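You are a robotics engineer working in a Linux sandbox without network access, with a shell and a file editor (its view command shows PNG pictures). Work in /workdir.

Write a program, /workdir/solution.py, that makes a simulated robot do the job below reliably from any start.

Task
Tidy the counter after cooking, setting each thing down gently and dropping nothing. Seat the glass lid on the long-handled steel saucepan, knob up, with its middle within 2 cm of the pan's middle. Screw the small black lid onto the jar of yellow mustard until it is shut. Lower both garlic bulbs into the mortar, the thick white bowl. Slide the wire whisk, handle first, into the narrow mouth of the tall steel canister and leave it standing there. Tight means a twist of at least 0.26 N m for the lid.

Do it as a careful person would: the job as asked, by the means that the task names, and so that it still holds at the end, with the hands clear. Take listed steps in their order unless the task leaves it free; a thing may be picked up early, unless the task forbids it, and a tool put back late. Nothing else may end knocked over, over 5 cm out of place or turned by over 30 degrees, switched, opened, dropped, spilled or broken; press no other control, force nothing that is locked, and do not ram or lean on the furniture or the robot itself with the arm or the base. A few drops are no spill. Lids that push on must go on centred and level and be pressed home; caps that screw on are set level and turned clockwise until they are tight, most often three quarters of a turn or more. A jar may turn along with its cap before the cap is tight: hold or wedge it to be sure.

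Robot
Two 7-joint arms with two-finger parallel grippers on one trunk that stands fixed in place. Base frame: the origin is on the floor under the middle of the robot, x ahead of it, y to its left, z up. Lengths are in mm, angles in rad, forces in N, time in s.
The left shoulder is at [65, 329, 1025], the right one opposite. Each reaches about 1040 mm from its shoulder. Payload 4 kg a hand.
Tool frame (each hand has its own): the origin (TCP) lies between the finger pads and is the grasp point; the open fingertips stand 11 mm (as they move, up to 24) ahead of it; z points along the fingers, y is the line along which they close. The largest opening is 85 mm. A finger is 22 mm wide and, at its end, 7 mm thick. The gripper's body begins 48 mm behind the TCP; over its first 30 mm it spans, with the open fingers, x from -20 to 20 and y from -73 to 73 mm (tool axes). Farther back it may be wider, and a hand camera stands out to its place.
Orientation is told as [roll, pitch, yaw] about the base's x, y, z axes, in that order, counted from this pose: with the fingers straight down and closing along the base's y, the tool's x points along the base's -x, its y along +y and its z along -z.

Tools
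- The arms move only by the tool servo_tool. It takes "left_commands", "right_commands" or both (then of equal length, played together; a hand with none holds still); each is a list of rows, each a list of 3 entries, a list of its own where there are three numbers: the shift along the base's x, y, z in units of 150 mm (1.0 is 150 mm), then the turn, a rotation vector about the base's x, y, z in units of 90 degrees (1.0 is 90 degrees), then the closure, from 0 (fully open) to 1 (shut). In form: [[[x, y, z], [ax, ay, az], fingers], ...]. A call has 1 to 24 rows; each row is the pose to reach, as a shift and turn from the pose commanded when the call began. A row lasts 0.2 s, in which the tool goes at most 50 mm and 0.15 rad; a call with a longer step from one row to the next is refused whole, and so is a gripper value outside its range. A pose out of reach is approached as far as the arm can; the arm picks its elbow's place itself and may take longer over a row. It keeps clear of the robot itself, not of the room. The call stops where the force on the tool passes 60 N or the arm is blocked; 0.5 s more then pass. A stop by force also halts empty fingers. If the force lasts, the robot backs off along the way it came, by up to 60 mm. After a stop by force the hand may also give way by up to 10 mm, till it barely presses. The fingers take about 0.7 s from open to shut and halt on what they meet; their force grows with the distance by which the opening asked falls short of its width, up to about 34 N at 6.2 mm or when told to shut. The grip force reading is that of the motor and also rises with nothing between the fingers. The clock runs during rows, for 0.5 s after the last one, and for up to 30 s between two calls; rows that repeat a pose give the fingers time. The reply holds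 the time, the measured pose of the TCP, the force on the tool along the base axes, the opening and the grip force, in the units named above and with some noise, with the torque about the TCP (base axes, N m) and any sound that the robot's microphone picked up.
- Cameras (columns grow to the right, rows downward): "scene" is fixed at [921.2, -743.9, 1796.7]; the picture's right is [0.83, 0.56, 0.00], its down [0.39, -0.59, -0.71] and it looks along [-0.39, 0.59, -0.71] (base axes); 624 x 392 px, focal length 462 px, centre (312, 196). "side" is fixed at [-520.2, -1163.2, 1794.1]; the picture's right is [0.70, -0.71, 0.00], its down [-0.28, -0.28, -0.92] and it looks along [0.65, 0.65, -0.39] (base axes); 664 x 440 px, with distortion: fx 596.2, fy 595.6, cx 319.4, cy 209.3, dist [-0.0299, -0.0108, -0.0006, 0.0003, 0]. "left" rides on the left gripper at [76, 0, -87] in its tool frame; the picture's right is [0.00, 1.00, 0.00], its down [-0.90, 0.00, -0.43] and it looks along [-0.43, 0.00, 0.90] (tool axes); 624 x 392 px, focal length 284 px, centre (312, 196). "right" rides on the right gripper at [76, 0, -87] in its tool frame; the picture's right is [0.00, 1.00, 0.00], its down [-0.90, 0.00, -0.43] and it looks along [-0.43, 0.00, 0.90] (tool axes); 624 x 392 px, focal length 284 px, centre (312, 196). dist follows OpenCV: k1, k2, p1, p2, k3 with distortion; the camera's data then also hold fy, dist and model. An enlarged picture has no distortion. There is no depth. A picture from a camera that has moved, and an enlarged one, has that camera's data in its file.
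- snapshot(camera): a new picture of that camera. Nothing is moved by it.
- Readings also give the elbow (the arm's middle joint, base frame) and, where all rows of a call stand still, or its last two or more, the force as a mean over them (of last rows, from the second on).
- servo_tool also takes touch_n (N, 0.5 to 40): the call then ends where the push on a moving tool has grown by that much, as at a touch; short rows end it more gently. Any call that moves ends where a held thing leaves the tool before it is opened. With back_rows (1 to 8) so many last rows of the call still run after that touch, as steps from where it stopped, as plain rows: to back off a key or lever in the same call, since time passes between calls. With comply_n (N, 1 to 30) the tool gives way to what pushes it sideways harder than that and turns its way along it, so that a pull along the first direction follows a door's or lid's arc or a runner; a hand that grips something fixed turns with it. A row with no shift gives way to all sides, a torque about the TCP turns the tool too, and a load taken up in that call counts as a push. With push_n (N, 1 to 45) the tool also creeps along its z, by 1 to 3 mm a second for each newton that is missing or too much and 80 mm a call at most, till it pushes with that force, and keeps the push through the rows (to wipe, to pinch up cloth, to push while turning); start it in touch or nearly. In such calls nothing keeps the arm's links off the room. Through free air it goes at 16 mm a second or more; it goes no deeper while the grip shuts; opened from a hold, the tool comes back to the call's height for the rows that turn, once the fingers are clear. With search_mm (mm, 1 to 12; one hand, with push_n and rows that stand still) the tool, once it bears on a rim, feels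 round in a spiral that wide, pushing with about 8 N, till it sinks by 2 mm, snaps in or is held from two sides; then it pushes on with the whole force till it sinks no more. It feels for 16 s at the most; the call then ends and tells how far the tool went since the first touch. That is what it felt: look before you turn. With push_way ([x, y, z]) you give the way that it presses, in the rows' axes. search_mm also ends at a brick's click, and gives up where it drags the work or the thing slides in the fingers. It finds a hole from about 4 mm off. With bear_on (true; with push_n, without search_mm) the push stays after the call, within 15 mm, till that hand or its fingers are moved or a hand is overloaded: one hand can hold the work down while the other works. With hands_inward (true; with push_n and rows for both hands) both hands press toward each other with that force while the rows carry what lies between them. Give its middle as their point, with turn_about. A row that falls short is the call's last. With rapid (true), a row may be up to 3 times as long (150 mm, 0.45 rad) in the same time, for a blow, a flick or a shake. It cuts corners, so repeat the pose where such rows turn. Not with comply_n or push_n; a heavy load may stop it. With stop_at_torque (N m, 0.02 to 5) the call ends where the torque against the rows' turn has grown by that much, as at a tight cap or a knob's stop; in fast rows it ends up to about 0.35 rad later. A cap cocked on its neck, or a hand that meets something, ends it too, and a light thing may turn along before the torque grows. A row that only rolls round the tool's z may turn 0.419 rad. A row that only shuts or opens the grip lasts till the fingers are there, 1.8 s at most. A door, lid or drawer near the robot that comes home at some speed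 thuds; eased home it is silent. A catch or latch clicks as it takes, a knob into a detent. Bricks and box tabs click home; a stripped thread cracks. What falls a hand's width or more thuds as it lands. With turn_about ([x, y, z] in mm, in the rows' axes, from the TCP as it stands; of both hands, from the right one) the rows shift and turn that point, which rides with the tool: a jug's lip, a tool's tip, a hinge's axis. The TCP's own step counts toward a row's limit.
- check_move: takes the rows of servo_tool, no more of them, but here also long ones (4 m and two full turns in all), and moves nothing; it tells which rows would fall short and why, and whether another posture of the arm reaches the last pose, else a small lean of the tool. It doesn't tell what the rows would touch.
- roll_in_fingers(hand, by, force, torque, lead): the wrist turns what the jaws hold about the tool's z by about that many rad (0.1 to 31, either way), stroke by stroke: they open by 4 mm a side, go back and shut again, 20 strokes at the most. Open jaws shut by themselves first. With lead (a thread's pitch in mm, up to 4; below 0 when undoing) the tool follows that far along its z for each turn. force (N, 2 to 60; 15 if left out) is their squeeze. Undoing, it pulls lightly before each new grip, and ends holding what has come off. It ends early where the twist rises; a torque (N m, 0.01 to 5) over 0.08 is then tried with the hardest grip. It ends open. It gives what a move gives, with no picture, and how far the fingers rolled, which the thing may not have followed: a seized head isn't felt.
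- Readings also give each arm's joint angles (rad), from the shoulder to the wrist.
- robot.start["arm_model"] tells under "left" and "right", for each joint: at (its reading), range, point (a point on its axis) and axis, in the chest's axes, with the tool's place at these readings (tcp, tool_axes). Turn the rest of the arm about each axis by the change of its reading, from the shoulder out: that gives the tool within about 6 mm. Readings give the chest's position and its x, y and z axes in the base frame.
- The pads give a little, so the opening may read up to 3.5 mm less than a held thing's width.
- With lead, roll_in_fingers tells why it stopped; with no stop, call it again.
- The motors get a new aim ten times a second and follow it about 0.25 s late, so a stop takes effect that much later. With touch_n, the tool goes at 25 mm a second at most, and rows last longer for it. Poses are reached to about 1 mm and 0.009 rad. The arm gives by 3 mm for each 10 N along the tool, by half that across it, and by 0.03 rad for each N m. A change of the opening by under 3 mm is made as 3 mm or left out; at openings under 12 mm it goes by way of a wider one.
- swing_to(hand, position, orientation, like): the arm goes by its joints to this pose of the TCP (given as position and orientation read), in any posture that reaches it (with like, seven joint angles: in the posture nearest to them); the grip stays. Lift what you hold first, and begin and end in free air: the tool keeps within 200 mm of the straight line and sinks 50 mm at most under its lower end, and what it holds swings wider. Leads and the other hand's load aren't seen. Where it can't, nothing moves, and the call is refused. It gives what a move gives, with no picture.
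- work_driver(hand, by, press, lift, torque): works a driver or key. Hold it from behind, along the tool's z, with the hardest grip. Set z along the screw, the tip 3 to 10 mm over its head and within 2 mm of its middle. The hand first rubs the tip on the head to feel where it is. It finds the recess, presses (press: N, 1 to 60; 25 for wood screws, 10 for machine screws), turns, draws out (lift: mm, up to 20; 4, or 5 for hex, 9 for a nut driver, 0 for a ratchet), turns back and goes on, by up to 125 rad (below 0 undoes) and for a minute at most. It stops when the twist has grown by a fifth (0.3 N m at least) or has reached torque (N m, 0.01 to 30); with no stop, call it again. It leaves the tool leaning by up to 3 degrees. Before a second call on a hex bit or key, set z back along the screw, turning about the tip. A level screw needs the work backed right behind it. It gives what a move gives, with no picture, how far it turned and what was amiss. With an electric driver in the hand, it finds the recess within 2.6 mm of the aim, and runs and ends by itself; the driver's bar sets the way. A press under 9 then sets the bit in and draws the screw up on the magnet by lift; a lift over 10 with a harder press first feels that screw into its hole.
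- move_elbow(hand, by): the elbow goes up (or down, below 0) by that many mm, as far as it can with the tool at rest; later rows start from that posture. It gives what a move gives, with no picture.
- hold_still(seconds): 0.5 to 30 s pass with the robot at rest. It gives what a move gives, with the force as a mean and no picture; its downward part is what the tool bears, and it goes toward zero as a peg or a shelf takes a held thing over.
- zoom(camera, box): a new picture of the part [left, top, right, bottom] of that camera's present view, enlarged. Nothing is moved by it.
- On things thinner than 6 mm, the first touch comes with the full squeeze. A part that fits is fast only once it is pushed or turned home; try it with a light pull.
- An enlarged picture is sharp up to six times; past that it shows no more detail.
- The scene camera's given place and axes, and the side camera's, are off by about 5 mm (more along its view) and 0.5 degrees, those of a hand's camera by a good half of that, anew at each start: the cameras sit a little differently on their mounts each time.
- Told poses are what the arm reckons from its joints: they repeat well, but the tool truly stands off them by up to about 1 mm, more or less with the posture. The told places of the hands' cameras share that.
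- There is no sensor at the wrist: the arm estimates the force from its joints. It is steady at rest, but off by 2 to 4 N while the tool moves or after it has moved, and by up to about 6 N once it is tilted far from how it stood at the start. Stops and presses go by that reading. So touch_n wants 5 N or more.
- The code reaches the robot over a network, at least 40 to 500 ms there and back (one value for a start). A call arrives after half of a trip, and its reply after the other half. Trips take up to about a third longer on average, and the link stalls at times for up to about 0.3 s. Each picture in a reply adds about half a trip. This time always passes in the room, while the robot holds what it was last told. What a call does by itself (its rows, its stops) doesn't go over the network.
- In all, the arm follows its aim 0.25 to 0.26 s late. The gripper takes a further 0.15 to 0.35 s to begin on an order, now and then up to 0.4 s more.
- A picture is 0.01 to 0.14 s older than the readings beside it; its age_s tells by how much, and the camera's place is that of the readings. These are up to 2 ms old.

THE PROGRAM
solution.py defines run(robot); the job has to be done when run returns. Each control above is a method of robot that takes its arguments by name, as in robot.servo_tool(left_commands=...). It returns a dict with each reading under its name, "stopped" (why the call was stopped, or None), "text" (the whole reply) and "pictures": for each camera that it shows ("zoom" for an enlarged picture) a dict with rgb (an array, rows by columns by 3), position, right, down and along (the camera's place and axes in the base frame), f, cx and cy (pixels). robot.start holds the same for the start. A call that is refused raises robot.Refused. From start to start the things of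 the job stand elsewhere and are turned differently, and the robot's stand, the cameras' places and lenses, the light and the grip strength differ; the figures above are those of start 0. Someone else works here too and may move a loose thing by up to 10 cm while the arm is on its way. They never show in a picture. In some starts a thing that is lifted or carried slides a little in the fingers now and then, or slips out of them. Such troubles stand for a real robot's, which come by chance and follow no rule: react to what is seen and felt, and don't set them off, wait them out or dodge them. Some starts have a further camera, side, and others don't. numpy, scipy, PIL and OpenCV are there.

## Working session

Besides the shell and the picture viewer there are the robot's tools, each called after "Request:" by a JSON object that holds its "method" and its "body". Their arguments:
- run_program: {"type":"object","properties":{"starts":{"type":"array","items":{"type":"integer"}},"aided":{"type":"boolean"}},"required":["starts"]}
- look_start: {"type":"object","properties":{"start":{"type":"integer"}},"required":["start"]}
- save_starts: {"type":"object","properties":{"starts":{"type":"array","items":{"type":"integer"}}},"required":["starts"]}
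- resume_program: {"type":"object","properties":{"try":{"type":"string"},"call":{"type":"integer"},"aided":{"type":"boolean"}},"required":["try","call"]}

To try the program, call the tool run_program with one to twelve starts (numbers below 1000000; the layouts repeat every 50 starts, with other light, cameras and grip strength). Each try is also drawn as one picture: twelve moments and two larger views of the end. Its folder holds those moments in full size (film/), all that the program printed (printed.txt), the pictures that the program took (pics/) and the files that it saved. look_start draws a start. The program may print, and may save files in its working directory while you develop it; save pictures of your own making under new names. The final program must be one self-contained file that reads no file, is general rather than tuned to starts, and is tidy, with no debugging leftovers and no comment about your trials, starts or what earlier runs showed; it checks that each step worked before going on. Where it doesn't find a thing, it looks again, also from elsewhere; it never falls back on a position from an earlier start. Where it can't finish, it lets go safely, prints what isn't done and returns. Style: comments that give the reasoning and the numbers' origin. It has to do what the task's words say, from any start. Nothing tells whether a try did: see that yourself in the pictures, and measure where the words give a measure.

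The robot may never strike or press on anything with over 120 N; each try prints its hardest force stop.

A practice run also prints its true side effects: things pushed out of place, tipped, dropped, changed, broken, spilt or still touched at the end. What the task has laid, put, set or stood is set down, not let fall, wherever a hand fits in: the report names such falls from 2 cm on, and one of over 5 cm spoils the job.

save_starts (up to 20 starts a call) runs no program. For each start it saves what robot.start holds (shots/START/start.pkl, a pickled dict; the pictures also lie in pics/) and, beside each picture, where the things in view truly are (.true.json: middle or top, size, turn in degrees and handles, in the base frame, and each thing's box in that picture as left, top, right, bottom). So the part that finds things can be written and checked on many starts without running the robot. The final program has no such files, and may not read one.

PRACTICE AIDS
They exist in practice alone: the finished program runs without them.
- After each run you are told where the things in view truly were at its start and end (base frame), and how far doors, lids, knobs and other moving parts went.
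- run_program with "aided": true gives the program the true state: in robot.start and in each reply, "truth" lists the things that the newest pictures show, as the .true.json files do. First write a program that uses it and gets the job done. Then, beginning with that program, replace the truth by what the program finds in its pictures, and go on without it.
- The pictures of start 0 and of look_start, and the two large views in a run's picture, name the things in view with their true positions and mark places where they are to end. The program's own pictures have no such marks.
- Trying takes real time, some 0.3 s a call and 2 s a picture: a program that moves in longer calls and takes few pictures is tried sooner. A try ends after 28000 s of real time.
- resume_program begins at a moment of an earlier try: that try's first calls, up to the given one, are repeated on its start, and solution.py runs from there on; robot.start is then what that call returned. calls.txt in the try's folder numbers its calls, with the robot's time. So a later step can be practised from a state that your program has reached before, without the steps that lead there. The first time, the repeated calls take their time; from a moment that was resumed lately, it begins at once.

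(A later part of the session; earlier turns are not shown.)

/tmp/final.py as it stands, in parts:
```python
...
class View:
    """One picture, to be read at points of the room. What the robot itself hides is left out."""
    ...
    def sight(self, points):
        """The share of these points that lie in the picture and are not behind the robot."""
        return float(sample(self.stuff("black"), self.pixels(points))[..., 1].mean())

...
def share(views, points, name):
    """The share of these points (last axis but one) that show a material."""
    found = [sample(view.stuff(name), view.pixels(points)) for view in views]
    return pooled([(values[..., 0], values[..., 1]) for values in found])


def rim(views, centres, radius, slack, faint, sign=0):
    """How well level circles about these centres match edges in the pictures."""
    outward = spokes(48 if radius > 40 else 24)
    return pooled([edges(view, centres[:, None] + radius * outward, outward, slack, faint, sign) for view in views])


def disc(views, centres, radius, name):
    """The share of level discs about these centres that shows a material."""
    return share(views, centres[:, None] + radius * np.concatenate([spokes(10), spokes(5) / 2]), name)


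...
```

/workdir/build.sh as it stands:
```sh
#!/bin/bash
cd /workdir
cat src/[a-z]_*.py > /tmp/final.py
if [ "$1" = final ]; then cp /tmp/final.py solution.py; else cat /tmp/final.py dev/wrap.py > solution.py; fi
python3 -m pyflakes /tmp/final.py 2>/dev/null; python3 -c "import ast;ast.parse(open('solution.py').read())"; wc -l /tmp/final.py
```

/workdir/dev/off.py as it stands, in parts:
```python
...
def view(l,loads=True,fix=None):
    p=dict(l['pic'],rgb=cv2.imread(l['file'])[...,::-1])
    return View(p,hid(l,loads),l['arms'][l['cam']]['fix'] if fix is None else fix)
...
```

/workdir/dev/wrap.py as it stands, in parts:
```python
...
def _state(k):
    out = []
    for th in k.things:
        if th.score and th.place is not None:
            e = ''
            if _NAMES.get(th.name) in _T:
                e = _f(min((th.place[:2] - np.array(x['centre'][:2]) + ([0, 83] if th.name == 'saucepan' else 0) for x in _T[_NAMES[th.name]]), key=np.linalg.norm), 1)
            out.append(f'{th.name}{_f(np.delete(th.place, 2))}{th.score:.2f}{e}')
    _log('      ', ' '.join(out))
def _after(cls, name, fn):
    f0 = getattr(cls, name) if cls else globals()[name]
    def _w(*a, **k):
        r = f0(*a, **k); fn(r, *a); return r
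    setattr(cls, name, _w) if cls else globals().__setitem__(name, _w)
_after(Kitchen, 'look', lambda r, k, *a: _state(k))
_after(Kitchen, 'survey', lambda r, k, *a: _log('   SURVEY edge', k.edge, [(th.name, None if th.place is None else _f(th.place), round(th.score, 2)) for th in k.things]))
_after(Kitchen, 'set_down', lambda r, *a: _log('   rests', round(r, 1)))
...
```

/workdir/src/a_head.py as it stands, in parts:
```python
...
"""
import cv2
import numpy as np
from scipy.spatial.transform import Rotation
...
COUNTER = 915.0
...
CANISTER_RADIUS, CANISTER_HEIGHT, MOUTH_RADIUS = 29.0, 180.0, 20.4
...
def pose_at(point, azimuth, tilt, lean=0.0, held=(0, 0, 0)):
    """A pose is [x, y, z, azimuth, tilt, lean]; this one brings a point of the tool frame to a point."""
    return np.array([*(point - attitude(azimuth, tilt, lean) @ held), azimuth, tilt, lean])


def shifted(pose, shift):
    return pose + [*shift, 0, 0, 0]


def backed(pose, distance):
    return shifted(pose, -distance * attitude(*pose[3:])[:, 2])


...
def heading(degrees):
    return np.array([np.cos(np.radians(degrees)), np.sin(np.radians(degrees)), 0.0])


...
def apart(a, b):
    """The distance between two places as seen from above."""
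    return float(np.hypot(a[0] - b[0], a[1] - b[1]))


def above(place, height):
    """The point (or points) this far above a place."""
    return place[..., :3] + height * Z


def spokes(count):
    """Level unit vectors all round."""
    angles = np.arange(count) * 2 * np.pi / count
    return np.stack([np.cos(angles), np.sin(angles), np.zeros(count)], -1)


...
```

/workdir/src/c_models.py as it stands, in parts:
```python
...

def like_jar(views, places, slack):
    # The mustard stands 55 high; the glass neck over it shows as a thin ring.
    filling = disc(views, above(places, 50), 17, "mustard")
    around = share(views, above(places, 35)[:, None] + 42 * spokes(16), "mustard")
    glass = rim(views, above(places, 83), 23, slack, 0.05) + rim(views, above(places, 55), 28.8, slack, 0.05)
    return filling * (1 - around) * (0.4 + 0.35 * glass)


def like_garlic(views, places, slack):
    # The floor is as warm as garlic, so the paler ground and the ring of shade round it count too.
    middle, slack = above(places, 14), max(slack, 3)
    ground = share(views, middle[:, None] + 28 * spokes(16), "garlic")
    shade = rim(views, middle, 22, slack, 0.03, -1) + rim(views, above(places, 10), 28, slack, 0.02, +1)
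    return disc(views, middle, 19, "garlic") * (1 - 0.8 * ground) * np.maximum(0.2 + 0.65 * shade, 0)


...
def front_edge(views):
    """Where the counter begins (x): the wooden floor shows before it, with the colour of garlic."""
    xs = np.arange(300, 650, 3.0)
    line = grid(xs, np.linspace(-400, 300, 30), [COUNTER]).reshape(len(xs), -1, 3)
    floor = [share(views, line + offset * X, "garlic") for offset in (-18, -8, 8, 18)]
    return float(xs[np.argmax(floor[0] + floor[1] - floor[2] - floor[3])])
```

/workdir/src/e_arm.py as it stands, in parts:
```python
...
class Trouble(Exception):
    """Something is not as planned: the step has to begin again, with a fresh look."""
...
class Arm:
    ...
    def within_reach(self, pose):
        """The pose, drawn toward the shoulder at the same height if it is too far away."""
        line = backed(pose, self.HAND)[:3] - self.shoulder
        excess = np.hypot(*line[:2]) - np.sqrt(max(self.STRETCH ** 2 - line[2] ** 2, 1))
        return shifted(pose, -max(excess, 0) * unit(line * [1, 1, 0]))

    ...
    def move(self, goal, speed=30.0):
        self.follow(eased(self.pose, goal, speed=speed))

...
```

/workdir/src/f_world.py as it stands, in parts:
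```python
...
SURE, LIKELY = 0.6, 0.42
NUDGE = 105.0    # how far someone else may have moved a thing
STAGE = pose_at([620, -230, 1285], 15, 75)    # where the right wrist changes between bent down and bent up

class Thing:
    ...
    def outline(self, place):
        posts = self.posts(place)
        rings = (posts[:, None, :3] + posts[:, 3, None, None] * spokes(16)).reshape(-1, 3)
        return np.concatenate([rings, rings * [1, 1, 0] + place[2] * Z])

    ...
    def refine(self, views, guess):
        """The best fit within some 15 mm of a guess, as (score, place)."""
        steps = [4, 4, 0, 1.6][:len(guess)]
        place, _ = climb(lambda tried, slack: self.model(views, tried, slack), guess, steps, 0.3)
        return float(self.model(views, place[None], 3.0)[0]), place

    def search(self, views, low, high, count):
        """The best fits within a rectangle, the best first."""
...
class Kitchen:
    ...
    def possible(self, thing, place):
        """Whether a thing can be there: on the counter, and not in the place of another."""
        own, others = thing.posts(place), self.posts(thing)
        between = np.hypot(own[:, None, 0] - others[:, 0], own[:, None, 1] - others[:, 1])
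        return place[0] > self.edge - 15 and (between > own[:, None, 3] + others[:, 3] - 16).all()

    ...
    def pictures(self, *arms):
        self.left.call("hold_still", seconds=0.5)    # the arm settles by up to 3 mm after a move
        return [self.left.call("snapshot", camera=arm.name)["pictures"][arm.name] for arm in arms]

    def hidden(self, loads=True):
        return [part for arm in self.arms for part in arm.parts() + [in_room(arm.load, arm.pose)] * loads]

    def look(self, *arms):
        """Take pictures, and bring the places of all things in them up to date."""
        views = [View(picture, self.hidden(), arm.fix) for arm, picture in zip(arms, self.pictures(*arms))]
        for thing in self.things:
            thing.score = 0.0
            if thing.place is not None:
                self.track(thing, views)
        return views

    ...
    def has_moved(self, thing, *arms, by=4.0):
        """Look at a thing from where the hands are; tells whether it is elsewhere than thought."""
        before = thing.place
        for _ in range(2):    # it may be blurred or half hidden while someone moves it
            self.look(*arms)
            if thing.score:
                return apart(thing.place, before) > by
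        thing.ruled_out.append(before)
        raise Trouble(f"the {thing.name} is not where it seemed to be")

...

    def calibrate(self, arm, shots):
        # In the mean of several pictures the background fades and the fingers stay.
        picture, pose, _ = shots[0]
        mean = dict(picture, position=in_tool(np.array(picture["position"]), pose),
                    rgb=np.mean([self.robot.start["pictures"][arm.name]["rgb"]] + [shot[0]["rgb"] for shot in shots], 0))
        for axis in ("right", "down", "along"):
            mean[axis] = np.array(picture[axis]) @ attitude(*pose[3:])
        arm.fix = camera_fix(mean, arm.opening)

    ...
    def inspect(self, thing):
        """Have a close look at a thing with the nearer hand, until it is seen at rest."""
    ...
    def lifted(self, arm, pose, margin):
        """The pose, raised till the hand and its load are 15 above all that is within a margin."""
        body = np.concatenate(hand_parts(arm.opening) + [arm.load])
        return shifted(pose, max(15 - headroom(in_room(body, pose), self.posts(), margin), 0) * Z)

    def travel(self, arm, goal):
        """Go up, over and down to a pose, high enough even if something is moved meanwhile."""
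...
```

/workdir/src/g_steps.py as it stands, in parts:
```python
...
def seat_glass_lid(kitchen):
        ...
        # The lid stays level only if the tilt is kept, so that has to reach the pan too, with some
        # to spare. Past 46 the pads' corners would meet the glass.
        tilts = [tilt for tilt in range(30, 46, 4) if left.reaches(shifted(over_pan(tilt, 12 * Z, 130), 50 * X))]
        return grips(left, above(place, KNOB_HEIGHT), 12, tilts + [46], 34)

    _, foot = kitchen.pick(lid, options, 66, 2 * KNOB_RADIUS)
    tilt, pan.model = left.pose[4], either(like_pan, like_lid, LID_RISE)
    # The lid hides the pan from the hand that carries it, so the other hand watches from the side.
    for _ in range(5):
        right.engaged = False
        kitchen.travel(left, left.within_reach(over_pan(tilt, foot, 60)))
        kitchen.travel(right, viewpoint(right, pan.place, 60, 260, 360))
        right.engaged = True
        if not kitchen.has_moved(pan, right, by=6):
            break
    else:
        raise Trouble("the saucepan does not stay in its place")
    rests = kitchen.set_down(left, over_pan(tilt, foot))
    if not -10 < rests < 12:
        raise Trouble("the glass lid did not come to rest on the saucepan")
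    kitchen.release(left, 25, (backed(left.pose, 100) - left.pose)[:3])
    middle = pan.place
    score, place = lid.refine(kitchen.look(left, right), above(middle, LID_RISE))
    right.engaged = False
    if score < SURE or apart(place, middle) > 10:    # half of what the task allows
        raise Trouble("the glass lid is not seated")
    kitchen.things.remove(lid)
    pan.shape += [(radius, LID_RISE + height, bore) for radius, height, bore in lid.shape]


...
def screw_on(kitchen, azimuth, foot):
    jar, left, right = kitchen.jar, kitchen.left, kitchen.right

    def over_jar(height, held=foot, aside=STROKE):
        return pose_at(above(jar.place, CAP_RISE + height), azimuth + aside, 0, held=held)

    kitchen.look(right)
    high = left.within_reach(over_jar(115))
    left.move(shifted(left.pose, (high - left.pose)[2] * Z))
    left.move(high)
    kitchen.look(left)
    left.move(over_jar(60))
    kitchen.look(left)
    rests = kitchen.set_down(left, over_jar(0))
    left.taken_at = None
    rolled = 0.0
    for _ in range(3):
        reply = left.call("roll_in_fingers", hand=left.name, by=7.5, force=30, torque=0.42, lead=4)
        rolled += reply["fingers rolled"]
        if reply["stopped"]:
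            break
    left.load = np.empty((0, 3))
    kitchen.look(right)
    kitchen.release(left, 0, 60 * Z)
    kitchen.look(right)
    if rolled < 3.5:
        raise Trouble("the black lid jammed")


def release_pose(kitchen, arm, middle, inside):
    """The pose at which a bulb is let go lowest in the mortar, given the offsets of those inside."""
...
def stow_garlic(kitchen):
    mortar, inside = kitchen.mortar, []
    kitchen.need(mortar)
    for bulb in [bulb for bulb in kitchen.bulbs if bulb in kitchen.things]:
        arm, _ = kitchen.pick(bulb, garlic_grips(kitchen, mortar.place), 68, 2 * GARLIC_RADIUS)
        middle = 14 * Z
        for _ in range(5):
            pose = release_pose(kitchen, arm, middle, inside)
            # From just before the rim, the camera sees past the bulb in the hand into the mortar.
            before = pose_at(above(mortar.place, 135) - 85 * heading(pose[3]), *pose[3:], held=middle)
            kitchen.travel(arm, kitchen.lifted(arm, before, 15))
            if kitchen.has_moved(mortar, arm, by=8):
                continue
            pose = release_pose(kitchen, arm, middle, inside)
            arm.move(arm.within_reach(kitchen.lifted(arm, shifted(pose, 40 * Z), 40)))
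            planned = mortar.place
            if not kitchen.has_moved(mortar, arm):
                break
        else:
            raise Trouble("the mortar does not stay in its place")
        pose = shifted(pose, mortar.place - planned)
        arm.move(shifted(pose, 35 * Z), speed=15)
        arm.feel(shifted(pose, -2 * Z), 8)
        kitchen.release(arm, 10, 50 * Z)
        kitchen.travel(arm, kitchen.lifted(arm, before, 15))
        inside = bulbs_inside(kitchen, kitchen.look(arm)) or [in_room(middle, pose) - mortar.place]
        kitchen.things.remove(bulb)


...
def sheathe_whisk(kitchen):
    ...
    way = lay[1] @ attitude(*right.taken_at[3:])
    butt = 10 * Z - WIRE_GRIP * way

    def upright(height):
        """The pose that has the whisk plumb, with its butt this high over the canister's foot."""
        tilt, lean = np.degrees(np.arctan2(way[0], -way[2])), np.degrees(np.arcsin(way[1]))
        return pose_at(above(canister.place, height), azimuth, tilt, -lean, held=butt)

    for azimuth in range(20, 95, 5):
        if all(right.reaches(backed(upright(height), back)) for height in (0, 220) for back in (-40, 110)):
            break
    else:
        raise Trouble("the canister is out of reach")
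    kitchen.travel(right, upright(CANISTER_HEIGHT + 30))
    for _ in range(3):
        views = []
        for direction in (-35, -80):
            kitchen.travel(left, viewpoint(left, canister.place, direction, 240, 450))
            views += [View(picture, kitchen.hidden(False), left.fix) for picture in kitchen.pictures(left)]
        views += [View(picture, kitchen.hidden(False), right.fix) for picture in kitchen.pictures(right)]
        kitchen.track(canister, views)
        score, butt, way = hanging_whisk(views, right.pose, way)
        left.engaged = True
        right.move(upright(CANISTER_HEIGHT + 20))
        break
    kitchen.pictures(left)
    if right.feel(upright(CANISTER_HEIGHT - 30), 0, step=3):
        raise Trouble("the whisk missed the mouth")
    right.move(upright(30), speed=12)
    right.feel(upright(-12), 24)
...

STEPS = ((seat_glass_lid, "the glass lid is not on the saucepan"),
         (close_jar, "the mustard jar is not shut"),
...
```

```bash
cd /workdir; python3 - <<'E'
def sub(p,*pairs):
    s=open(p).read()
    for a,b in pairs:
        if isinstance(a,tuple):
            i=s.index(a[0]); j=s.index(a[1],i); s=s[:i]+b+s[j:]
        else:
            assert a in s,a
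            s=s.replace(a,b)
    open(p,'w').write(s)
open('/workdir/dev/ed.py','w').write('''def sub(p,*pairs):
    p='/workdir/'+p; s=open(p).read()
    for a,b in pairs:
        if isinstance(a,tuple):
            i=s.index(a[0]); j=s.index(a[1],i) if a[1] else len(s); s=s[:i]+b+s[j:]
        else:
            assert a in s,a
            s=s.replace(a,b)
    open(p,'w').write(s)
''')
sub('src/c_models.py',(("def like_jar(","def like_garlic("),'''def like_jar(views, places, slack):
    # Mustard shows over the label, from 54 to 66 up; the glass lip is a thin dark ring at 84.
    slack, lip = max(slack, 2), above(places, 84)
    filling = np.minimum(disc(views, above(places, 62), 16, "mustard") / 0.75, 1)
    around = share(views, above(places, 56)[:, None] + 38 * spokes(16), "mustard")
    glass = (rim(views, lip, 22.8 + slack / 4, slack, 0.05, +1) + rim(views, lip, 20.3 - slack / 4, slack, 0.05, -1)
             + rim(views, above(places, 54), 29, slack, 0.05, +1))
    return filling * (1 - around) * 0.3 * (1 + glass)


'''))
sub('src/f_world.py',
("pose_at([620, -230, 1285], 15, 75)","pose_at([600, -200, 1265], 15, 92)"),
(("    def look(self, *arms):","    def calibrate("),'''    def look(self, *arms, at=None):
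        """Take pictures, measure one thing in them, and note any other that has been moved."""
        views = [View(picture, self.hidden(), arm.fix) for arm, picture in zip(arms, self.pictures(*arms))]
        for thing in self.things:
            if thing.place is not None:
                thing.score, place = self.track(thing, views)
                if thing.score > LIKELY and thing is at or thing.score > SURE and apart(place, thing.place) > 8:
                    thing.place = place
        return views

    def track(self, thing, views):
        """The best fit for a thing at or about its last place, as (score, place)."""
        # From afar or from the side, heights and distances are too easily mixed up.
        views = [view for view in views if view.sight(thing.outline(thing.place)) > 0.3
                 and apart(view.position, thing.place) < min(1.8 * (view.position[2] - COUNTER), 450)]
        if not views:
            return 0.0, thing.place
        near = thing.refine(views, thing.place)
        if near[0] > SURE:
            return near
        fits = thing.search(views, thing.place[:2] - NUDGE - 15, thing.place[:2] + NUDGE + 15, 3)
        return next((fit for fit in fits if fit[0] > SURE and self.possible(thing, fit[1])), near)

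    def has_moved(self, thing, *arms, by=4.0):
        """Look at a thing from where the hands are; tells whether it is elsewhere than thought."""
        before = thing.place
        for _ in range(2):    # it may be half hidden while someone moves it
            self.look(*arms, at=thing)
            if thing.score > LIKELY:
                return apart(thing.place, before) > by
        thing.ruled_out.append(before)
        thing.place = None
        raise Trouble(f"the {thing.name} is not where it seemed to be")

    def survey(self, attempt):
        """Find all things from four places above the counter, other ones at each attempt."""
        x, tilt, aside = ((520, 45, 0), (570, 42, 60), (480, 49, -50))[attempt % 3]
        shots = {arm: [] for arm in self.arms}
        for arm, stations in ((self.left, ((280, 0), (40, -10))), (self.right, ((-140, 10), (-380, 0)))):
            for y, azimuth in stations:
                self.travel(arm, pose_at([x, y + aside, 1290], azimuth, tilt))
                shots[arm].append((*self.pictures(arm), arm.pose, self.hidden()))
            if not arm.fix.any():
                self.calibrate(arm, shots[arm])
        views = [View(picture, hidden, arm.fix) for arm in self.arms for picture, _, hidden in shots[arm]]
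        self.edge = self.edge or front_edge(views)
        for thing in self.things:
            if thing.place is not None:
                thing.score, place = thing.refine(views, thing.place)
                thing.place = place if thing.score > LIKELY else None
        for thing in self.things:
            if thing.place is None:
                # Past 440 from the edge stand the crock and the kitchen roll; no hand goes there.
                fits = thing.search(views, (self.edge - 15, -650), (self.edge + 440, 520), 6)
                thing.score, thing.place = next(
                    (fit for fit in fits if fit[0] > 0.3 and self.possible(thing, fit[1])
                     and (fit[0] > SURE or all(apart(fit[1], place) > 25 for place in thing.ruled_out))), (0.0, None))
        for thing in [thing for thing in self.things if 0 < thing.score < SURE and thing is not self.toaster]:
            with contextlib.suppress(Trouble):
                self.inspect(thing)

'''))
sub('src/a_head.py',("import cv2\n","import contextlib\n\nimport cv2\n"))
sub('src/g_steps.py',
("kitchen.look(left, right), above(middle","kitchen.look(left), above(middle"),
("    kitchen.things.remove(lid)\n","    kitchen.things.remove(lid)\n    pan.place = middle\n"),
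(("        for _ in range(5):\n            pose = release_pose","        arm.move(shifted(pose, 35 * Z), speed=15)"),'''        for _ in range(5):
            pose = release_pose(kitchen, arm, middle, inside)
            # From just before the rim, the camera sees past the bulb in the hand into the mortar.
            before = pose_at(above(mortar.place, 135) - 85 * heading(pose[3]), *pose[3:], held=middle)
            kitchen.travel(arm, kitchen.lifted(arm, before, 15))
            if not kitchen.has_moved(mortar, arm, by=8) and not kitchen.has_moved(mortar, arm, by=3):
                break
        else:
            raise Trouble("the mortar does not stay in its place")
        pose = release_pose(kitchen, arm, middle, inside)
        arm.move(arm.within_reach(kitchen.lifted(arm, shifted(pose, 40 * Z), 40)))
        kitchen.pictures(arm)
'''),
(("    for azimuth in range(20, 95, 5):","    kitchen.travel(right, upright(CANISTER_HEIGHT + 30))"),'''    # The canister is too near the shoulder to be faced squarely: the hand comes from its right.
    for azimuth in range(20, 80, 5):
        if np.linalg.norm(backed(upright(0), right.HAND)[:3] - right.shoulder) > 440:
            break
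'''),
("        kitchen.track(canister, views)\n","        canister.place = kitchen.track(canister, views)[1]\n"),
("    kitchen.look(right)\n    high","    kitchen.look(right, at=jar)\n    high"),
("    kitchen.look(left)\n    left.move(over_jar(60))","    kitchen.look(left, at=jar)\n    left.move(over_jar(60))"),
("range(2):\n            try:","range(TRIES):\n            try:"),
("STEPS = (","TRIES = 2\nSTEPS = ("),
)
sub('dev/wrap.py',("        if th.score and th.place is not None:","        if th.score > LIKELY and th.place is not None:"),
("_after(Kitchen, 'look', lambda r, k, *a: _state(k))","_after(Kitchen, 'look', lambda r, k, *a: _state(k))\n"))
E
./build.sh
```

```text
1258 /tmp/final.py
```

Request:
{"method": "run_program", "body": {"starts": [0,4,9,1], "aided": true}}

```text
start 0: the program ran to its end; ended at 674 s after 357 calls; force stops 0; side effects: none; picture: runs/016_start0/film.png
truly, at the start (base frame, mm): saucepan lid middle [590.0, 260.0, 944.0], turned -90.0 degrees; saucepan middle [770.0, 253.0, 964.0], turned 90.0 degrees; mustard jar middle [650.0, 90.0, 958.0], turned -90.0 degrees; garlic bulb middle [612.0, -89.0, 937.0], turned 70.0 degrees; mortar middle [860.0, -37.0, 960.0], turned 80.0 degrees; garlic bulb middle [735.0, -89.0, 937.0], turned -164.0 degrees; whisk middle [698.0, -173.0, 932.0], turned 101.0 degrees; steel canister middle [620.0, -462.0, 1005.0], turned -55.0 degrees; lid middle [550.0, 60.0, 921.0], turned -90.0 degrees; toaster cancel button middle [725.0, -330.0, 953.0], slid to -0.0 (shut 0.0, open 2.0); toaster browning dial middle [722.0, -390.0, 953.0], turned to 100.0 degrees (shut 0.0, open 250.0); sponge middle [650.0, -570.0, 931.0]
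truly, at the end (base frame, mm): saucepan lid middle [771.0, 170.0, 1030.0], turned -91.0 degrees; saucepan middle [770.0, 253.0, 964.0], turned 90.0 degrees; mustard jar middle [638.0, 91.0, 958.0], turned -89.0 degrees; garlic bulb middle [824.0, -51.0, 969.0], turned 111.0 degrees; mortar middle [860.0, -37.0, 960.0], turned 80.0 degrees; garlic bulb middle [884.0, -25.0, 967.0], turned -167.0 degrees; whisk middle [625.0, -468.0, 1066.0], turned -161.0 degrees; steel canister middle [620.0, -462.0, 1005.0], turned -55.0 degrees; toaster browning dial middle [722.0, -390.0, 953.0], turned to 100.0 degrees (shut 0.0, open 250.0); sponge middle [650.0, -570.0, 931.0]
truly, parts that move: toaster cancel button slides from 0 (shut) to 2 (open) mm: -0 at the start, -0 to -0 on the way, -0 at the end; toaster browning dial turns from 0 (shut) to 250 (open) degrees: 100 at the start, 100 to 100 on the way, 100 at the end; toaster lever slides from 0 (shut) to 76 (open) mm: -0 at the start, -0 to -0 on the way, -0 at the end; top counter drawer slides from 0 (shut) to 495 (open) mm: 0 at the start, 0 to 0 on the way, 0 at the end; second counter drawer slides from 0 (shut) to 495 (open) mm: 0 at the start, 0 to 0 on the way, 0 at the end
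Trying again: the left hand did not get there: stopped in row 6 (left hand): the held thing left the tool; the commanded pose is now the measured one.
Trying again: the left hand did not get there: out of reach.
Trying again: the black lid is not to be seen.
Not done: the mustard jar is not shut.

start 4: the program ran to its end; ended at 183 s after 84 calls; force stops 0; side effects: garlic is still touched; picture: runs/016_start4/film.png
truly, at the start (base frame, mm): saucepan lid middle [590.0, 360.0, 944.0], turned -90.0 degrees; saucepan middle [770.0, 353.0, 964.0], turned 90.0 degrees; mustard jar middle [667.0, 58.0, 958.0], turned 100.0 degrees; garlic bulb middle [592.0, 7.0, 937.0], turned -173.0 degrees; mortar middle [846.0, 54.0, 960.0], turned 160.0 degrees; garlic bulb middle [524.0, 58.0, 937.0], turned 177.0 degrees; whisk middle [698.0, -73.0, 932.0], turned 101.0 degrees; steel canister middle [605.0, -299.0, 1005.0], turned -101.0 degrees; lid middle [550.0, 160.0, 921.0], turned -90.0 degrees; sponge middle [650.0, -470.0, 931.0]; toaster browning dial middle [722.0, -290.0, 953.0], turned to 100.0 degrees (shut 0.0, open 250.0); toaster cancel button middle [725.0, -230.0, 953.0], slid to -0.0 (shut 0.0, open 2.0)
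truly, at the end (base frame, mm): saucepan lid middle [769.0, 271.0, 1030.0], turned -98.0 degrees; saucepan middle [770.0, 353.0, 964.0], turned 90.0 degrees; mustard jar middle [667.0, 58.0, 958.0], turned 100.0 degrees; garlic bulb middle [596.0, 359.0, 937.0], turned -139.0 degrees; mortar middle [846.0, 54.0, 960.0], turned 160.0 degrees; garlic bulb middle [522.0, 57.0, 966.0], turned 177.0 degrees; whisk middle [698.0, -73.0, 932.0], turned 101.0 degrees; steel canister middle [605.0, -299.0, 1005.0], turned -101.0 degrees; lid middle [550.0, 160.0, 921.0], turned -90.0 degrees; toaster cancel button middle [725.0, -230.0, 953.0], slid to -0.0 (shut 0.0, open 2.0); top counter drawer middle [757.0, -171.0, 785.0], slid to 0.0 (shut 0.0, open 495.0); toaster browning dial middle [722.0, -290.0, 953.0], turned to 100.0 degrees (shut 0.0, open 250.0); sponge middle [650.0, -470.0, 931.0]
truly, parts that move: toaster browning dial turns from 0 (shut) to 250 (open) degrees: 100 at the start, 100 to 100 on the way, 100 at the end; toaster cancel button slides from 0 (shut) to 2 (open) mm: -0 at the start, -0 to -0 on the way, -0 at the end; toaster lever slides from 0 (shut) to 76 (open) mm: -0 at the start, -0 to -0 on the way, -0 at the end; top counter drawer slides from 0 (shut) to 495 (open) mm: 0 at the start, 0 to 0 on the way, 0 at the end; second counter drawer slides from 0 (shut) to 495 (open) mm: 0 at the start, 0 to 0 on the way, 0 at the end
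Trying again: the left hand did not get there: out of reach.
^^^^^
  File "solution.py", line 886, in let_go
    self.travel(arm, shifted(arm.taken_at, 40 * Z))
    ~~~~~~~~~~~^^^^^^^^^^^^^^^^^^^^^^^^^^^^^^^^^^^^
  File "solution.py", line 801, in travel
    return arm.follow(eased(start, path[0], speed=30) + eased(*path) + eased(path[-1], goal, speed=30))
           ~~~~~~~~~~^^^^^^^^^^^^^^^^^^^^^^^^^^^^^^^^^^^^^^^^^^^^^^^^^^^^^^^^^^^^^^^^^^^^^^^^^^^^^^^^^^
  File "solution.py", line 530, in follow
    raise Trouble(f"the {self.name} hand did not get there: {stopped or 'out of reach'}")
<run_path>.Trouble: the left hand did not get there: out of reach

start 9: the program ran to its end; ended at 623 s after 300 calls; force stops 0; side effects: none; picture: runs/016_start9/film.png
truly, at the start (base frame, mm): saucepan lid middle [540.0, 360.0, 944.0], turned -90.0 degrees; saucepan middle [720.0, 353.0, 964.0], turned 90.0 degrees; mustard jar middle [628.0, 2.0, 958.0], turned 152.0 degrees; garlic bulb middle [638.0, 94.0, 937.0], turned 162.0 degrees; mortar middle [816.0, 82.0, 960.0], turned -90.0 degrees; garlic bulb middle [628.0, -159.0, 937.0], turned -51.0 degrees; whisk middle [648.0, -73.0, 932.0], turned 101.0 degrees; steel canister middle [515.0, -320.0, 1005.0], turned -29.0 degrees; lid middle [500.0, 160.0, 921.0], turned -90.0 degrees; sponge middle [600.0, -470.0, 931.0]; toaster browning dial middle [672.0, -290.0, 953.0], turned to 100.0 degrees (shut 0.0, open 250.0); toaster cancel button middle [675.0, -230.0, 953.0], slid to -0.0 (shut 0.0, open 2.0); toaster lever middle [781.0, -260.0, 1041.0], slid to -0.0 (shut 0.0, open 76.0)
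truly, at the end (base frame, mm): saucepan lid middle [721.0, 270.0, 1030.0], turned -102.0 degrees; saucepan middle [720.0, 354.0, 964.0], turned 90.0 degrees; mustard jar middle [628.0, 2.0, 958.0], turned 152.0 degrees; garlic bulb middle [800.0, 86.0, 967.0], turned 170.0 degrees; mortar middle [816.0, 82.0, 960.0], turned -90.0 degrees; garlic bulb middle [847.0, 73.0, 967.0], turned -30.0 degrees; whisk middle [511.0, -313.0, 1066.0], turned -133.0 degrees; steel canister middle [515.0, -320.0, 1005.0], turned -29.0 degrees; lid middle [541.0, 360.0, 921.0], turned 13.0 degrees; sponge middle [600.0, -470.0, 931.0]; toaster browning dial middle [672.0, -290.0, 953.0], turned to 100.0 degrees (shut 0.0, open 250.0)
truly, parts that move: toaster browning dial turns from 0 (shut) to 250 (open) degrees: 100 at the start, 100 to 100 on the way, 100 at the end; toaster cancel button slides from 0 (shut) to 2 (open) mm: -0 at the start, -0 to -0 on the way, -0 at the end; toaster lever slides from 0 (shut) to 76 (open) mm: -0 at the start, -0 to -0 on the way, -0 at the end; top counter drawer slides from 0 (shut) to 495 (open) mm: 0 at the start, 0 to 0 on the way, 0 at the end; second counter drawer slides from 0 (shut) to 495 (open) mm: 0 at the start, 0 to 0 on the way, 0 at the end
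Trying again: the glass lid did not come to rest on the saucepan.
Trying again: the jar is not where it seemed to be.
Trying again: the jar is not where it seemed to be.
Not done: the mustard jar is not shut.

start 1: the program ran to its end; ended at 405 s after 198 calls; force stops 0; side effects: garlic bulb was let fall 3 cm into its place; picture: runs/016_start1/film.png
truly, at the start (base frame, mm): saucepan lid middle [640.0, 310.0, 944.0], turned -90.0 degrees; saucepan middle [820.0, 303.0, 964.0], turned 90.0 degrees; mustard jar middle [700.0, 140.0, 958.0], turned -90.0 degrees; garlic bulb middle [616.0, 22.0, 937.0], turned -66.0 degrees; mortar middle [920.0, 27.0, 960.0], turned 15.0 degrees; garlic bulb middle [732.0, -50.0, 937.0], turned -77.0 degrees; whisk middle [748.0, -123.0, 932.0], turned 101.0 degrees; steel canister middle [651.0, -390.0, 1005.0], turned -106.0 degrees; lid middle [600.0, 110.0, 921.0], turned -90.0 degrees; sponge middle [700.0, -520.0, 931.0]
truly, at the end (base frame, mm): saucepan lid middle [821.0, 220.0, 1030.0], turned -96.0 degrees; saucepan middle [820.0, 303.0, 964.0], turned 90.0 degrees; mustard jar middle [699.0, 140.0, 958.0], turned -88.0 degrees; garlic bulb middle [908.0, 16.0, 972.0], turned -77.0 degrees; mortar middle [920.0, 27.0, 960.0], turned 15.0 degrees; garlic bulb middle [954.0, 23.0, 967.0], turned -61.0 degrees; whisk middle [748.0, -123.0, 932.0], turned 101.0 degrees; steel canister middle [651.0, -390.0, 1005.0], turned -106.0 degrees
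truly, parts that move: toaster cancel button slides from 0 (shut) to 2 (open) mm: -0 at the start, -0 to -0 on the way, -0 at the end; toaster browning dial turns from 0 (shut) to 250 (open) degrees: 100 at the start, 100 to 100 on the way, 100 at the end; toaster lever slides from 0 (shut) to 76 (open) mm: -0 at the start, -0 to -0 on the way, -0 at the end; top counter drawer slides from 0 (shut) to 495 (open) mm: 0 at the start, 0 to 0 on the way, 0 at the end; second counter drawer slides from 0 (shut) to 495 (open) mm: 0 at the start, 0 to 0 on the way, 0 at the end
Trying again: the whisk is not to be seen.
Trying again: there is no room to grip the whisk.
Not done: the whisk does not stand in the canister.
```

```bash
cd /workdir; cat > dev/lg.sh <<'E'
#!/bin/bash
# lg.sh run from to : compact log between call numbers
awk -v a=$2 -v b=$3 '{ if ($1 ~ /^[0-9]+$/) n=$1; if (n>=a && n<=b) print }' /workdir/runs/$1*/log.txt | sed -e 's/>pictures//; s/has_moved>look/look/; s/ servo / /; s/stopped in row/row/; s/the force on the tool changed by.*/touch/' | cut -c1-${4:-210}
E
chmod +x dev/lg.sh; dev/lg.sh 016_start0 40 125 | grep -v survey; echo; tail -n 30 runs/016_start4/log.txt | grep -v -E "^ *(File|~|\^|self\.|raise|return|kitchen|Traceback|During|step|set_aside|_run)" | cut -c1-200 | tail -8; dev/lg.sh 016_start4 76 90
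```

```text
40 t87 L let_go>release>move [548.8 207.9 1041.5 -14.1 33.7 0.1] w16.0 F[0 -1 -2] q[0.2 0.1 0.0 1.9 -0.0 0.5 0.0]   
41 t91 L let_go>park>travel [430.3 420.1 1285.2 -0.2 42.0 -0.1] w16.0 F[0 -0 -2] q[0.1 -0.3 0.3 1.6 -0.1 1.2 0.3]   
42 t93 L let_go>park>open_to [430.3 420.2 1285.0 -0.2 42.0 -0.1] w85.0 F[0 -0 -2] q[0.1 -0.3 0.3 1.6 -0.1 1.2 0.3]   
60 PIC right inspect>look 
       black lid[551 61]0.66[0.8 0.8] whisk[701 -171 0]0.87[2.9 2.4] garlic[732 -88]1.10[-2.5 1.2] garlic[610 -89]0.98[-2.2 0.2]
   SURVEY edge 495.0 [('toaster', '[866 -358 915]', 0.0), ('glass lid', '[582 200 915]', 0.0), ('saucepan', '[770 171 915]', 0.0), ('canister', '[620 -462 915]', 0.0), ('black lid', '[551 61 915]', 0.66), ('jar
61 t131 R grip>travel>park>travel [430.1 -420.0 1285.4 0.2 41.5 0.2] w85.0 F[1 -2 -2] q[-0.5 -0.3 0.0 1.6 -0.4 1.2 0.5]   
62 t132 R grip>travel>park>open_to [430.1 -420.0 1285.4 0.3 41.5 0.2] w85.0 F[1 -2 -1] q[-0.5 -0.3 0.0 1.6 -0.4 1.2 0.5]   
63 t136 L seat_glass_lid>pick>grip>travel [520.9 215.3 1060.1 -14.1 33.9 0.1] w85.0 F[-1 -1 0] q[0.4 0.0 0.1 2.0 -0.0 0.6 0.0]   
64 t137 L seat_glass_lid>pick>grip>open_to [521.0 215.4 1060.2 -14.0 33.9 0.0] w66.5 F[-1 -0 0] q[0.4 0.0 0.1 2.0 -0.0 0.6 0.0]   
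66 PIC left grip>look 
       glass lid[580 200]0.91[-0.5 0.5] black lid[551 61]0.80[0.8 0.8] jar[650 91]0.98[0.0 0.8] garlic[610 -89]0.74[-2.2 0.2]
67 t140 L seat_glass_lid>pick>grip>move [547.1 207.8 1017.7 -14.0 33.8 0.0] w66.5 F[-0 1 -0] q[0.3 0.1 0.1 2.0 -0.1 0.4 0.1]   
69 PIC left grip>look 
       glass lid[580 199]0.95[-0.5 0.2] black lid[551 61]0.72[0.8 0.8] jar[650 91]0.97[0.0 0.8]
70 t143 L seat_glass_lid>pick>grip>move [554.7 206.1 1005.2 -14.0 33.8 0.0] w66.5 F[-1 1 -1] q[0.3 0.2 0.1 2.0 -0.1 0.4 0.1]   
71 t146 L pick>grip>feel>creep [574.0 201.0 977.4 -14.1 34.2 -0.3] w66.5 F[-1 0 -0] q[0.3 0.3 0.1 2.0 -0.1 0.3 0.1]   
72 t148 L seat_glass_lid>pick>grip>open_to [573.9 201.1 977.6 -14.1 34.2 -0.3] w40.8 F[-1 0 0] q[0.3 0.3 0.1 2.0 -0.1 0.3 0.1]   
73 t150 L seat_glass_lid>pick>move [574.5 200.5 997.3 -14.1 34.1 -0.3] w40.8 F[0 0 -5] q[0.3 0.2 0.1 1.9 -0.1 0.4 0.1]   
74 t154 L seat_glass_lid>travel [763.9 171.7 1123.1 -12.6 34.4 0.0] w40.8 F[-0 1 -4] q[0.3 0.6 0.2 1.0 -0.1 1.0 0.1]   
75 t159 R seat_glass_lid>travel [651.1 -35.1 1161.3 60.1 52.1 -0.2] w85.0 F[1 -5 -2] q[-0.0 0.4 -0.3 1.3 -0.7 0.8 1.2]   
77 PIC right seat_glass_lid>look [('saucepan lid', '[-13 0 32]', 0)]
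       saucepan[773 171]0.63[2.8 1.2] jar[650 91]0.88[0.0 0.8] mortar[860 -38]0.79[0.2 -1.0] garlic[732 -88]1.19[-2.5 1.2]
78 t162 L seat_glass_lid>set_down>move [766.2 172.2 1085.7 -12.6 34.0 0.3] w40.8 F[0 0 -3] q[0.3 0.6 0.1 1.1 -0.1 0.9 0.1]   
79 t166 L seat_glass_lid>set_down>feel>creep [765.0 172.0 1066.7 -12.6 33.9 0.0] w40.8 F[-1 -1 -2] q[0.3 0.6 0.1 1.1 -0.1 0.8 0.1] STOP row 14 (left hand): touch
   rests 3.1
80 t167 L seat_glass_lid>release>open_to [766.1 172.9 1066.4 -12.6 33.9 -0.1] w65.5 F[1 0 -0] q[0.3 0.6 0.1 1.1 -0.1 0.8 0.1]   
81 t170 L seat_glass_lid>release>move [711.9 185.0 1148.9 -12.5 33.8 -0.1] w65.5 F[-1 -0 -1] q[0.3 0.4 0.1 1.1 -0.1 1.0 0.1]   
83 PIC left seat_glass_lid>look 
       saucepan[773 171]0.83[2.8 1.2] mortar[860 -38]0.75[0.2 -1.0] garlic[732 -88]0.72[-2.5 1.2] garlic[617 -85]0.62[5.2 4.2]
84 t176 R inspect>travel>park>travel [429.7 -419.7 1285.2 -0.0 42.0 0.0] w85.0 F[2 -4 -2] q[-0.4 -0.3 0.0 1.6 -0.3 1.2 0.5]   
85 t177 R inspect>travel>park>open_to [429.8 -419.6 1285.0 -0.0 42.0 0.0] w85.0 F[2 -4 -2] q[-0.4 -0.3 0.0 1.6 -0.3 1.2 0.5]   
86 t180 L close_jar>inspect>travel [594.9 112.8 1133.9 -22.0 25.1 0.0] w65.5 F[0 0 0] q[0.4 0.3 0.1 1.3 -0.0 1.1 0.0]   
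88 PIC left inspect>look 
       saucepan[773 171]0.72[2.8 1.2] black lid[551 61]0.89[0.8 0.8] jar[650 90]0.84[-0.5 0.0] garlic[732 -88]0.90[-2.5 1.2] garlic[609 -89]0.76[-2.8 0.2]
   HOLD 25 [-12 0 0]
89 t189 R swing close_jar>swing [600.3 -200.0 1265.0 15.1 91.9 -0.2] w85.0 F[4 -6 -1] q[-0.2 0.0 -0.4 2.2 0.1 -0.7 -0.1]   
90 t192 L close_jar>pick>grip>travel [550.9 60.9 1038.1 -28.7 0.1 -0.1] w65.5 F[-1 -1 2] q[0.5 0.6 0.0 1.0 -0.0 1.5 0.0]   
91 t193 L close_jar>pick>grip>open_to [550.9 60.9 1038.2 -28.7 0.1 -0.1] w68.8 F[-1 -1 2] q[0.5 0.6 0.0 1.0 -0.0 1.5 0.0]   
93 PIC left grip>look 
       black lid[550 60]0.82[0.2 0.5] jar[650 90]0.83[-0.5 0.0]
94 t196 L close_jar>pick>grip>move [549.9 60.5 988.8 -29.2 -0.0 -0.1] w68.8 F[-1 -0 0] q[0.5 0.6 0.0 1.1 -0.0 1.4 0.0]   
96 PIC left grip>look 
       black lid[550 60]0.83[-0.2 0.5] jar[650 90]0.77[-0.5 0.0]
97 t199 L close_jar>pick>grip>move [550.4 60.5 971.8 -28.7 -0.0 -0.1] w68.8 F[-0 -2 1] q[0.5 0.6 0.0 1.2 -0.0 1.3 0.0]   
98 t202 L pick>grip>feel>creep [549.3 60.7 938.5 -28.7 -0.0 -0.1] w68.8 F[1 -1 1] q[0.5 0.7 0.0 1.2 -0.0 1.2 0.0]   
99 t204 L close_jar>pick>grip>open_to [548.9 61.0 938.4 -28.7 -0.1 0.4] w50.8 F[0 -1 1] q[0.5 0.7 0.0 1.2 -0.0 1.2 0.0]   
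100 t206 L close_jar>pick>move [549.3 60.6 958.6 -28.7 -0.0 0.4] w50.8 F[0 -1 1] q[0.5 0.7 0.0 1.2 -0.0 1.3 0.0]   
101 t211 L close_jar>travel [588.6 257.8 1061.1 44.2 -0.2 -0.3] w50.8 F[0 -1 1] q[0.3 0.6 0.4 1.1 -0.2 1.5 -0.8]   
102 t214 L close_jar>travel [588.9 259.5 952.8 44.9 -0.2 -0.3] w50.8 F[-1 -1 0] q[0.3 0.6 0.3 1.3 -0.2 1.2 -0.8]   
103 t218 R close_jar>grip>travel [554.8 46.1 984.4 24.8 75.2 0.4] w85.0 F[2 -4 0] q[0.4 0.7 -0.6 2.2 -0.5 -1.2 0.5]   
104 t220 R close_jar>grip>open_to [554.8 46.0 984.2 25.0 75.2 0.4] w80.5 F[2 -4 0] q[0.4 0.7 -0.6 2.2 -0.5 -1.2 0.5]   
106 PIC right grip>look [('lid', '[2 -0 16]', 1)]
       jar[648 88]0.51[-2.2 -1.5] garlic[732 -88]0.56[-2.5 1.2]
107 t223 R close_jar>grip>move [597.6 64.6 972.4 24.8 74.9 -0.2] w80.0 F[1 -6 -0] q[0.4 0.8 -0.6 2.1 -0.5 -1.1 0.5]   
109 PIC right grip>look [('lid', '[2 -0 16]', 1)]
       jar[653 90]0.59[2.8 0.5] garlic[732 -88]0.63[-2.5 1.2]
110 t226 R close_jar>grip>move [553.2 44.6 985.5 24.9 74.9 -0.2] w80.5 F[4 -6 1] q[0.4 0.7 -0.6 2.2 -0.5 -1.2 0.5]   
111 t228 R close_jar>grip>travel>move [557.5 45.9 984.7 25.2 75.3 0.3] w80.5 F[2 -5 0] q[0.4 0.7 -0.6 2.2 -0.5 -1.2 0.5]   
112 t229 R close_jar>grip>open_to [557.6 45.8 984.6 25.2 75.3 0.2] w80.5 F[2 -5 1] q[0.4 0.7 -0.6 2.2 -0.5 -1.2 0.5]   
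114 PIC right grip>look [('lid', '[2 -0 16]', 1)]
       jar[648 88]0.53[-2.2 -1.5] garlic[732 -88]0.54[-2.5 1.2]
115 t232 R close_jar>grip>move [597.5 64.5 971.5 25.1 74.8 0.1] w80.5 F[2 -4 -2] q[0.4 0.8 -0.6 2.1 -0.5 -1.1 0.5]   
117 PIC right grip>look [('lid', '[2 -0 16]', 1)]
       jar[652 90]0.57[2.5 0.5] garlic[732 -88]0.62[-2.5 1.2]
118 t235 R close_jar>grip>move [552.9 44.8 985.4 25.1 74.9 -0.3] w80.5 F[2 -5 -2] q[0.4 0.7 -0.6 2.2 -0.5 -1.2 0.5]   
119 t237 R close_jar>grip>travel>move [558.8 46.5 984.6 24.7 75.2 0.1] w80.0 F[-0 -7 -1] q[0.4 0.7 -0.6 2.2 -0.5 -1.2 0.5]   
120 t237 R close_jar>grip>open_to [558.5 46.5 984.7 24.7 75.2 0.1] w80.0 F[-0 -7 -1] q[0.4 0.7 -0.6 2.2 -0.5 -1.2 0.5]   
122 PIC right grip>look [('lid', '[2 -0 16]', 1)]
       jar[647 88]0.47[-3.0 -2.0] garlic[732 -88]0.54[-2.5 1.2]
123 t241 R close_jar>grip>move [596.2 64.3 971.7 25.1 74.7 -0.0] w80.5 F[-0 -6 -0] q[0.4 0.8 -0.6 2.1 -0.5 -1.1 0.5]   
125 PIC right grip>look [('lid', '[2 -0 16]', 1)]
       jar[648 89]0.51[-2.5 -1.2] garlic[732 -88]0.62[-2.5 1.2]

<run_path>.Trouble: the left hand did not get there: out of reach


    try: _run(robot)
<run_path>.Trouble: the left hand did not get there: out of reach

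cpu 17.626589711
76 t161 L set_aside>pick>grip>move [503.3 70.8 976.9 -30.3 30.1 0.1] w68.3 F[0 -2 1] q[0.4 0.3 -0.2 1.9 0.1 0.4 -0.1]   
77 t164 L pick>grip>feel>creep [518.7 62.0 945.6 -30.3 30.0 0.1] w68.3 F[0 -1 1] q[0.4 0.3 -0.2 1.9 0.2 0.3 -0.2]   
78 t166 L set_aside>pick>grip>open_to [518.6 61.7 945.6 -30.6 29.8 -0.1] w46.9 F[0 -2 0] q[0.4 0.4 -0.2 1.9 0.2 0.3 -0.2]   
79 t167 L close_jar>set_aside>pick>move [519.0 62.1 965.4 -30.5 29.8 -0.1] w46.9 F[1 -1 -1] q[0.4 0.3 -0.2 1.9 0.2 0.4 -0.1]   
80 t173 L close_jar>set_aside>travel [584.1 359.2 1032.1 3.2 30.3 0.3] w46.9 F[1 -1 1] q[-0.0 0.2 0.0 1.8 -0.0 0.6 0.0]   
81 t175 L close_jar>set_aside>travel [585.6 359.7 987.9 3.2 31.2 0.0] w46.9 F[-3 -2 17] q[-0.1 0.3 0.0 1.9 -0.0 0.4 0.0]   
   TROUBLE ('the left hand did not get there: out of reach',) close_jar>set_aside>travel>_ti
83 t182 L let_go>travel [517.1 61.1 1007.5 -30.4 28.5 0.0] w46.9 F[0 -2 -1] q[0.4 0.3 -0.2 1.8 0.1 0.6 -0.1]   
84 t183 L let_go>travel [516.9 60.7 973.7 -30.4 28.5 0.0] w46.9 F[0 -0 1] q[0.4 0.3 -0.2 1.9 0.2 0.5 -0.1]   
   TROUBLE ('the left hand did not get there: out of reach',) let_go>travel>_ti
Traceback (most recent call last):
  File "solution.py", line 1247, in run
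    step(kitchen)
    ~~~~^^^^^^^^^
  File "solution.py", line 1043, in close_jar
    set_aside(kitchen, in_the_way[0], way)
    ~~~~~~~~~^^^^^^^^^^^^^^^^^^^^^^^^^^^^^
  File "solution.py", line 1028, in set_aside
    kitchen.travel(arm, shifted(pose, 30 * Z))
    ~~~~~~~~~~~~~~^^^^^^^^^^^^^^^^^^^^^^^^^^^^
  File "solution.py", line 801, in travel
    return arm.follow(eased(start, path[0], speed=30) + eased(*path) + eased(path[-1], goal, speed=30))
           ~~~~~~~~~~^^^^^^^^^^^^^^^^^^^^^^^^^^^^^^^^^^^^^^^^^^^^^^^^^^^^^^^^^^^^^^^^^^^^^^^^^^^^^^^^^^
  File "solution.py", line 530, in follow
    raise Trouble(f"the {self.name} hand did not get there: {stopped or 'out of reach'}")
<run_path>.Trouble: the left hand did not get there: out of reach

During handling of the above exception, another exception occurred:

Traceback (most recent call last):
  File "solution.py", line 1319, in run
    try: _run(robot)
         ~~~~^^^^^^^
  File "solution.py", line 1253, in run
    kitchen.let_go(arm)
    ~~~~~~~~~~~~~~^^^^^
  File "solution.py", line 886, in let_go
    self.travel(arm, shifted(arm.taken_at, 40 * Z))
    ~~~~~~~~~~~^^^^^^^^^^^^^^^^^^^^^^^^^^^^^^^^^^^^
  File "solution.py", line 801, in travel
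    return arm.follow(eased(start, path[0], speed=30) + eased(*path) + eased(path[-1], goal, speed=30))
           ~~~~~~~~~~^^^^^^^^^^^^^^^^^^^^^^^^^^^^^^^^^^^^^^^^^^^^^^^^^^^^^^^^^^^^^^^^^^^^^^^^^^^^^^^^^^
  File "solution.py", line 530, in follow
    raise Trouble(f"the {self.name} hand did not get there: {stopped or 'out of reach'}")
<run_path>.Trouble: the left hand did not get there: out of reach

cpu 17.626589711
```

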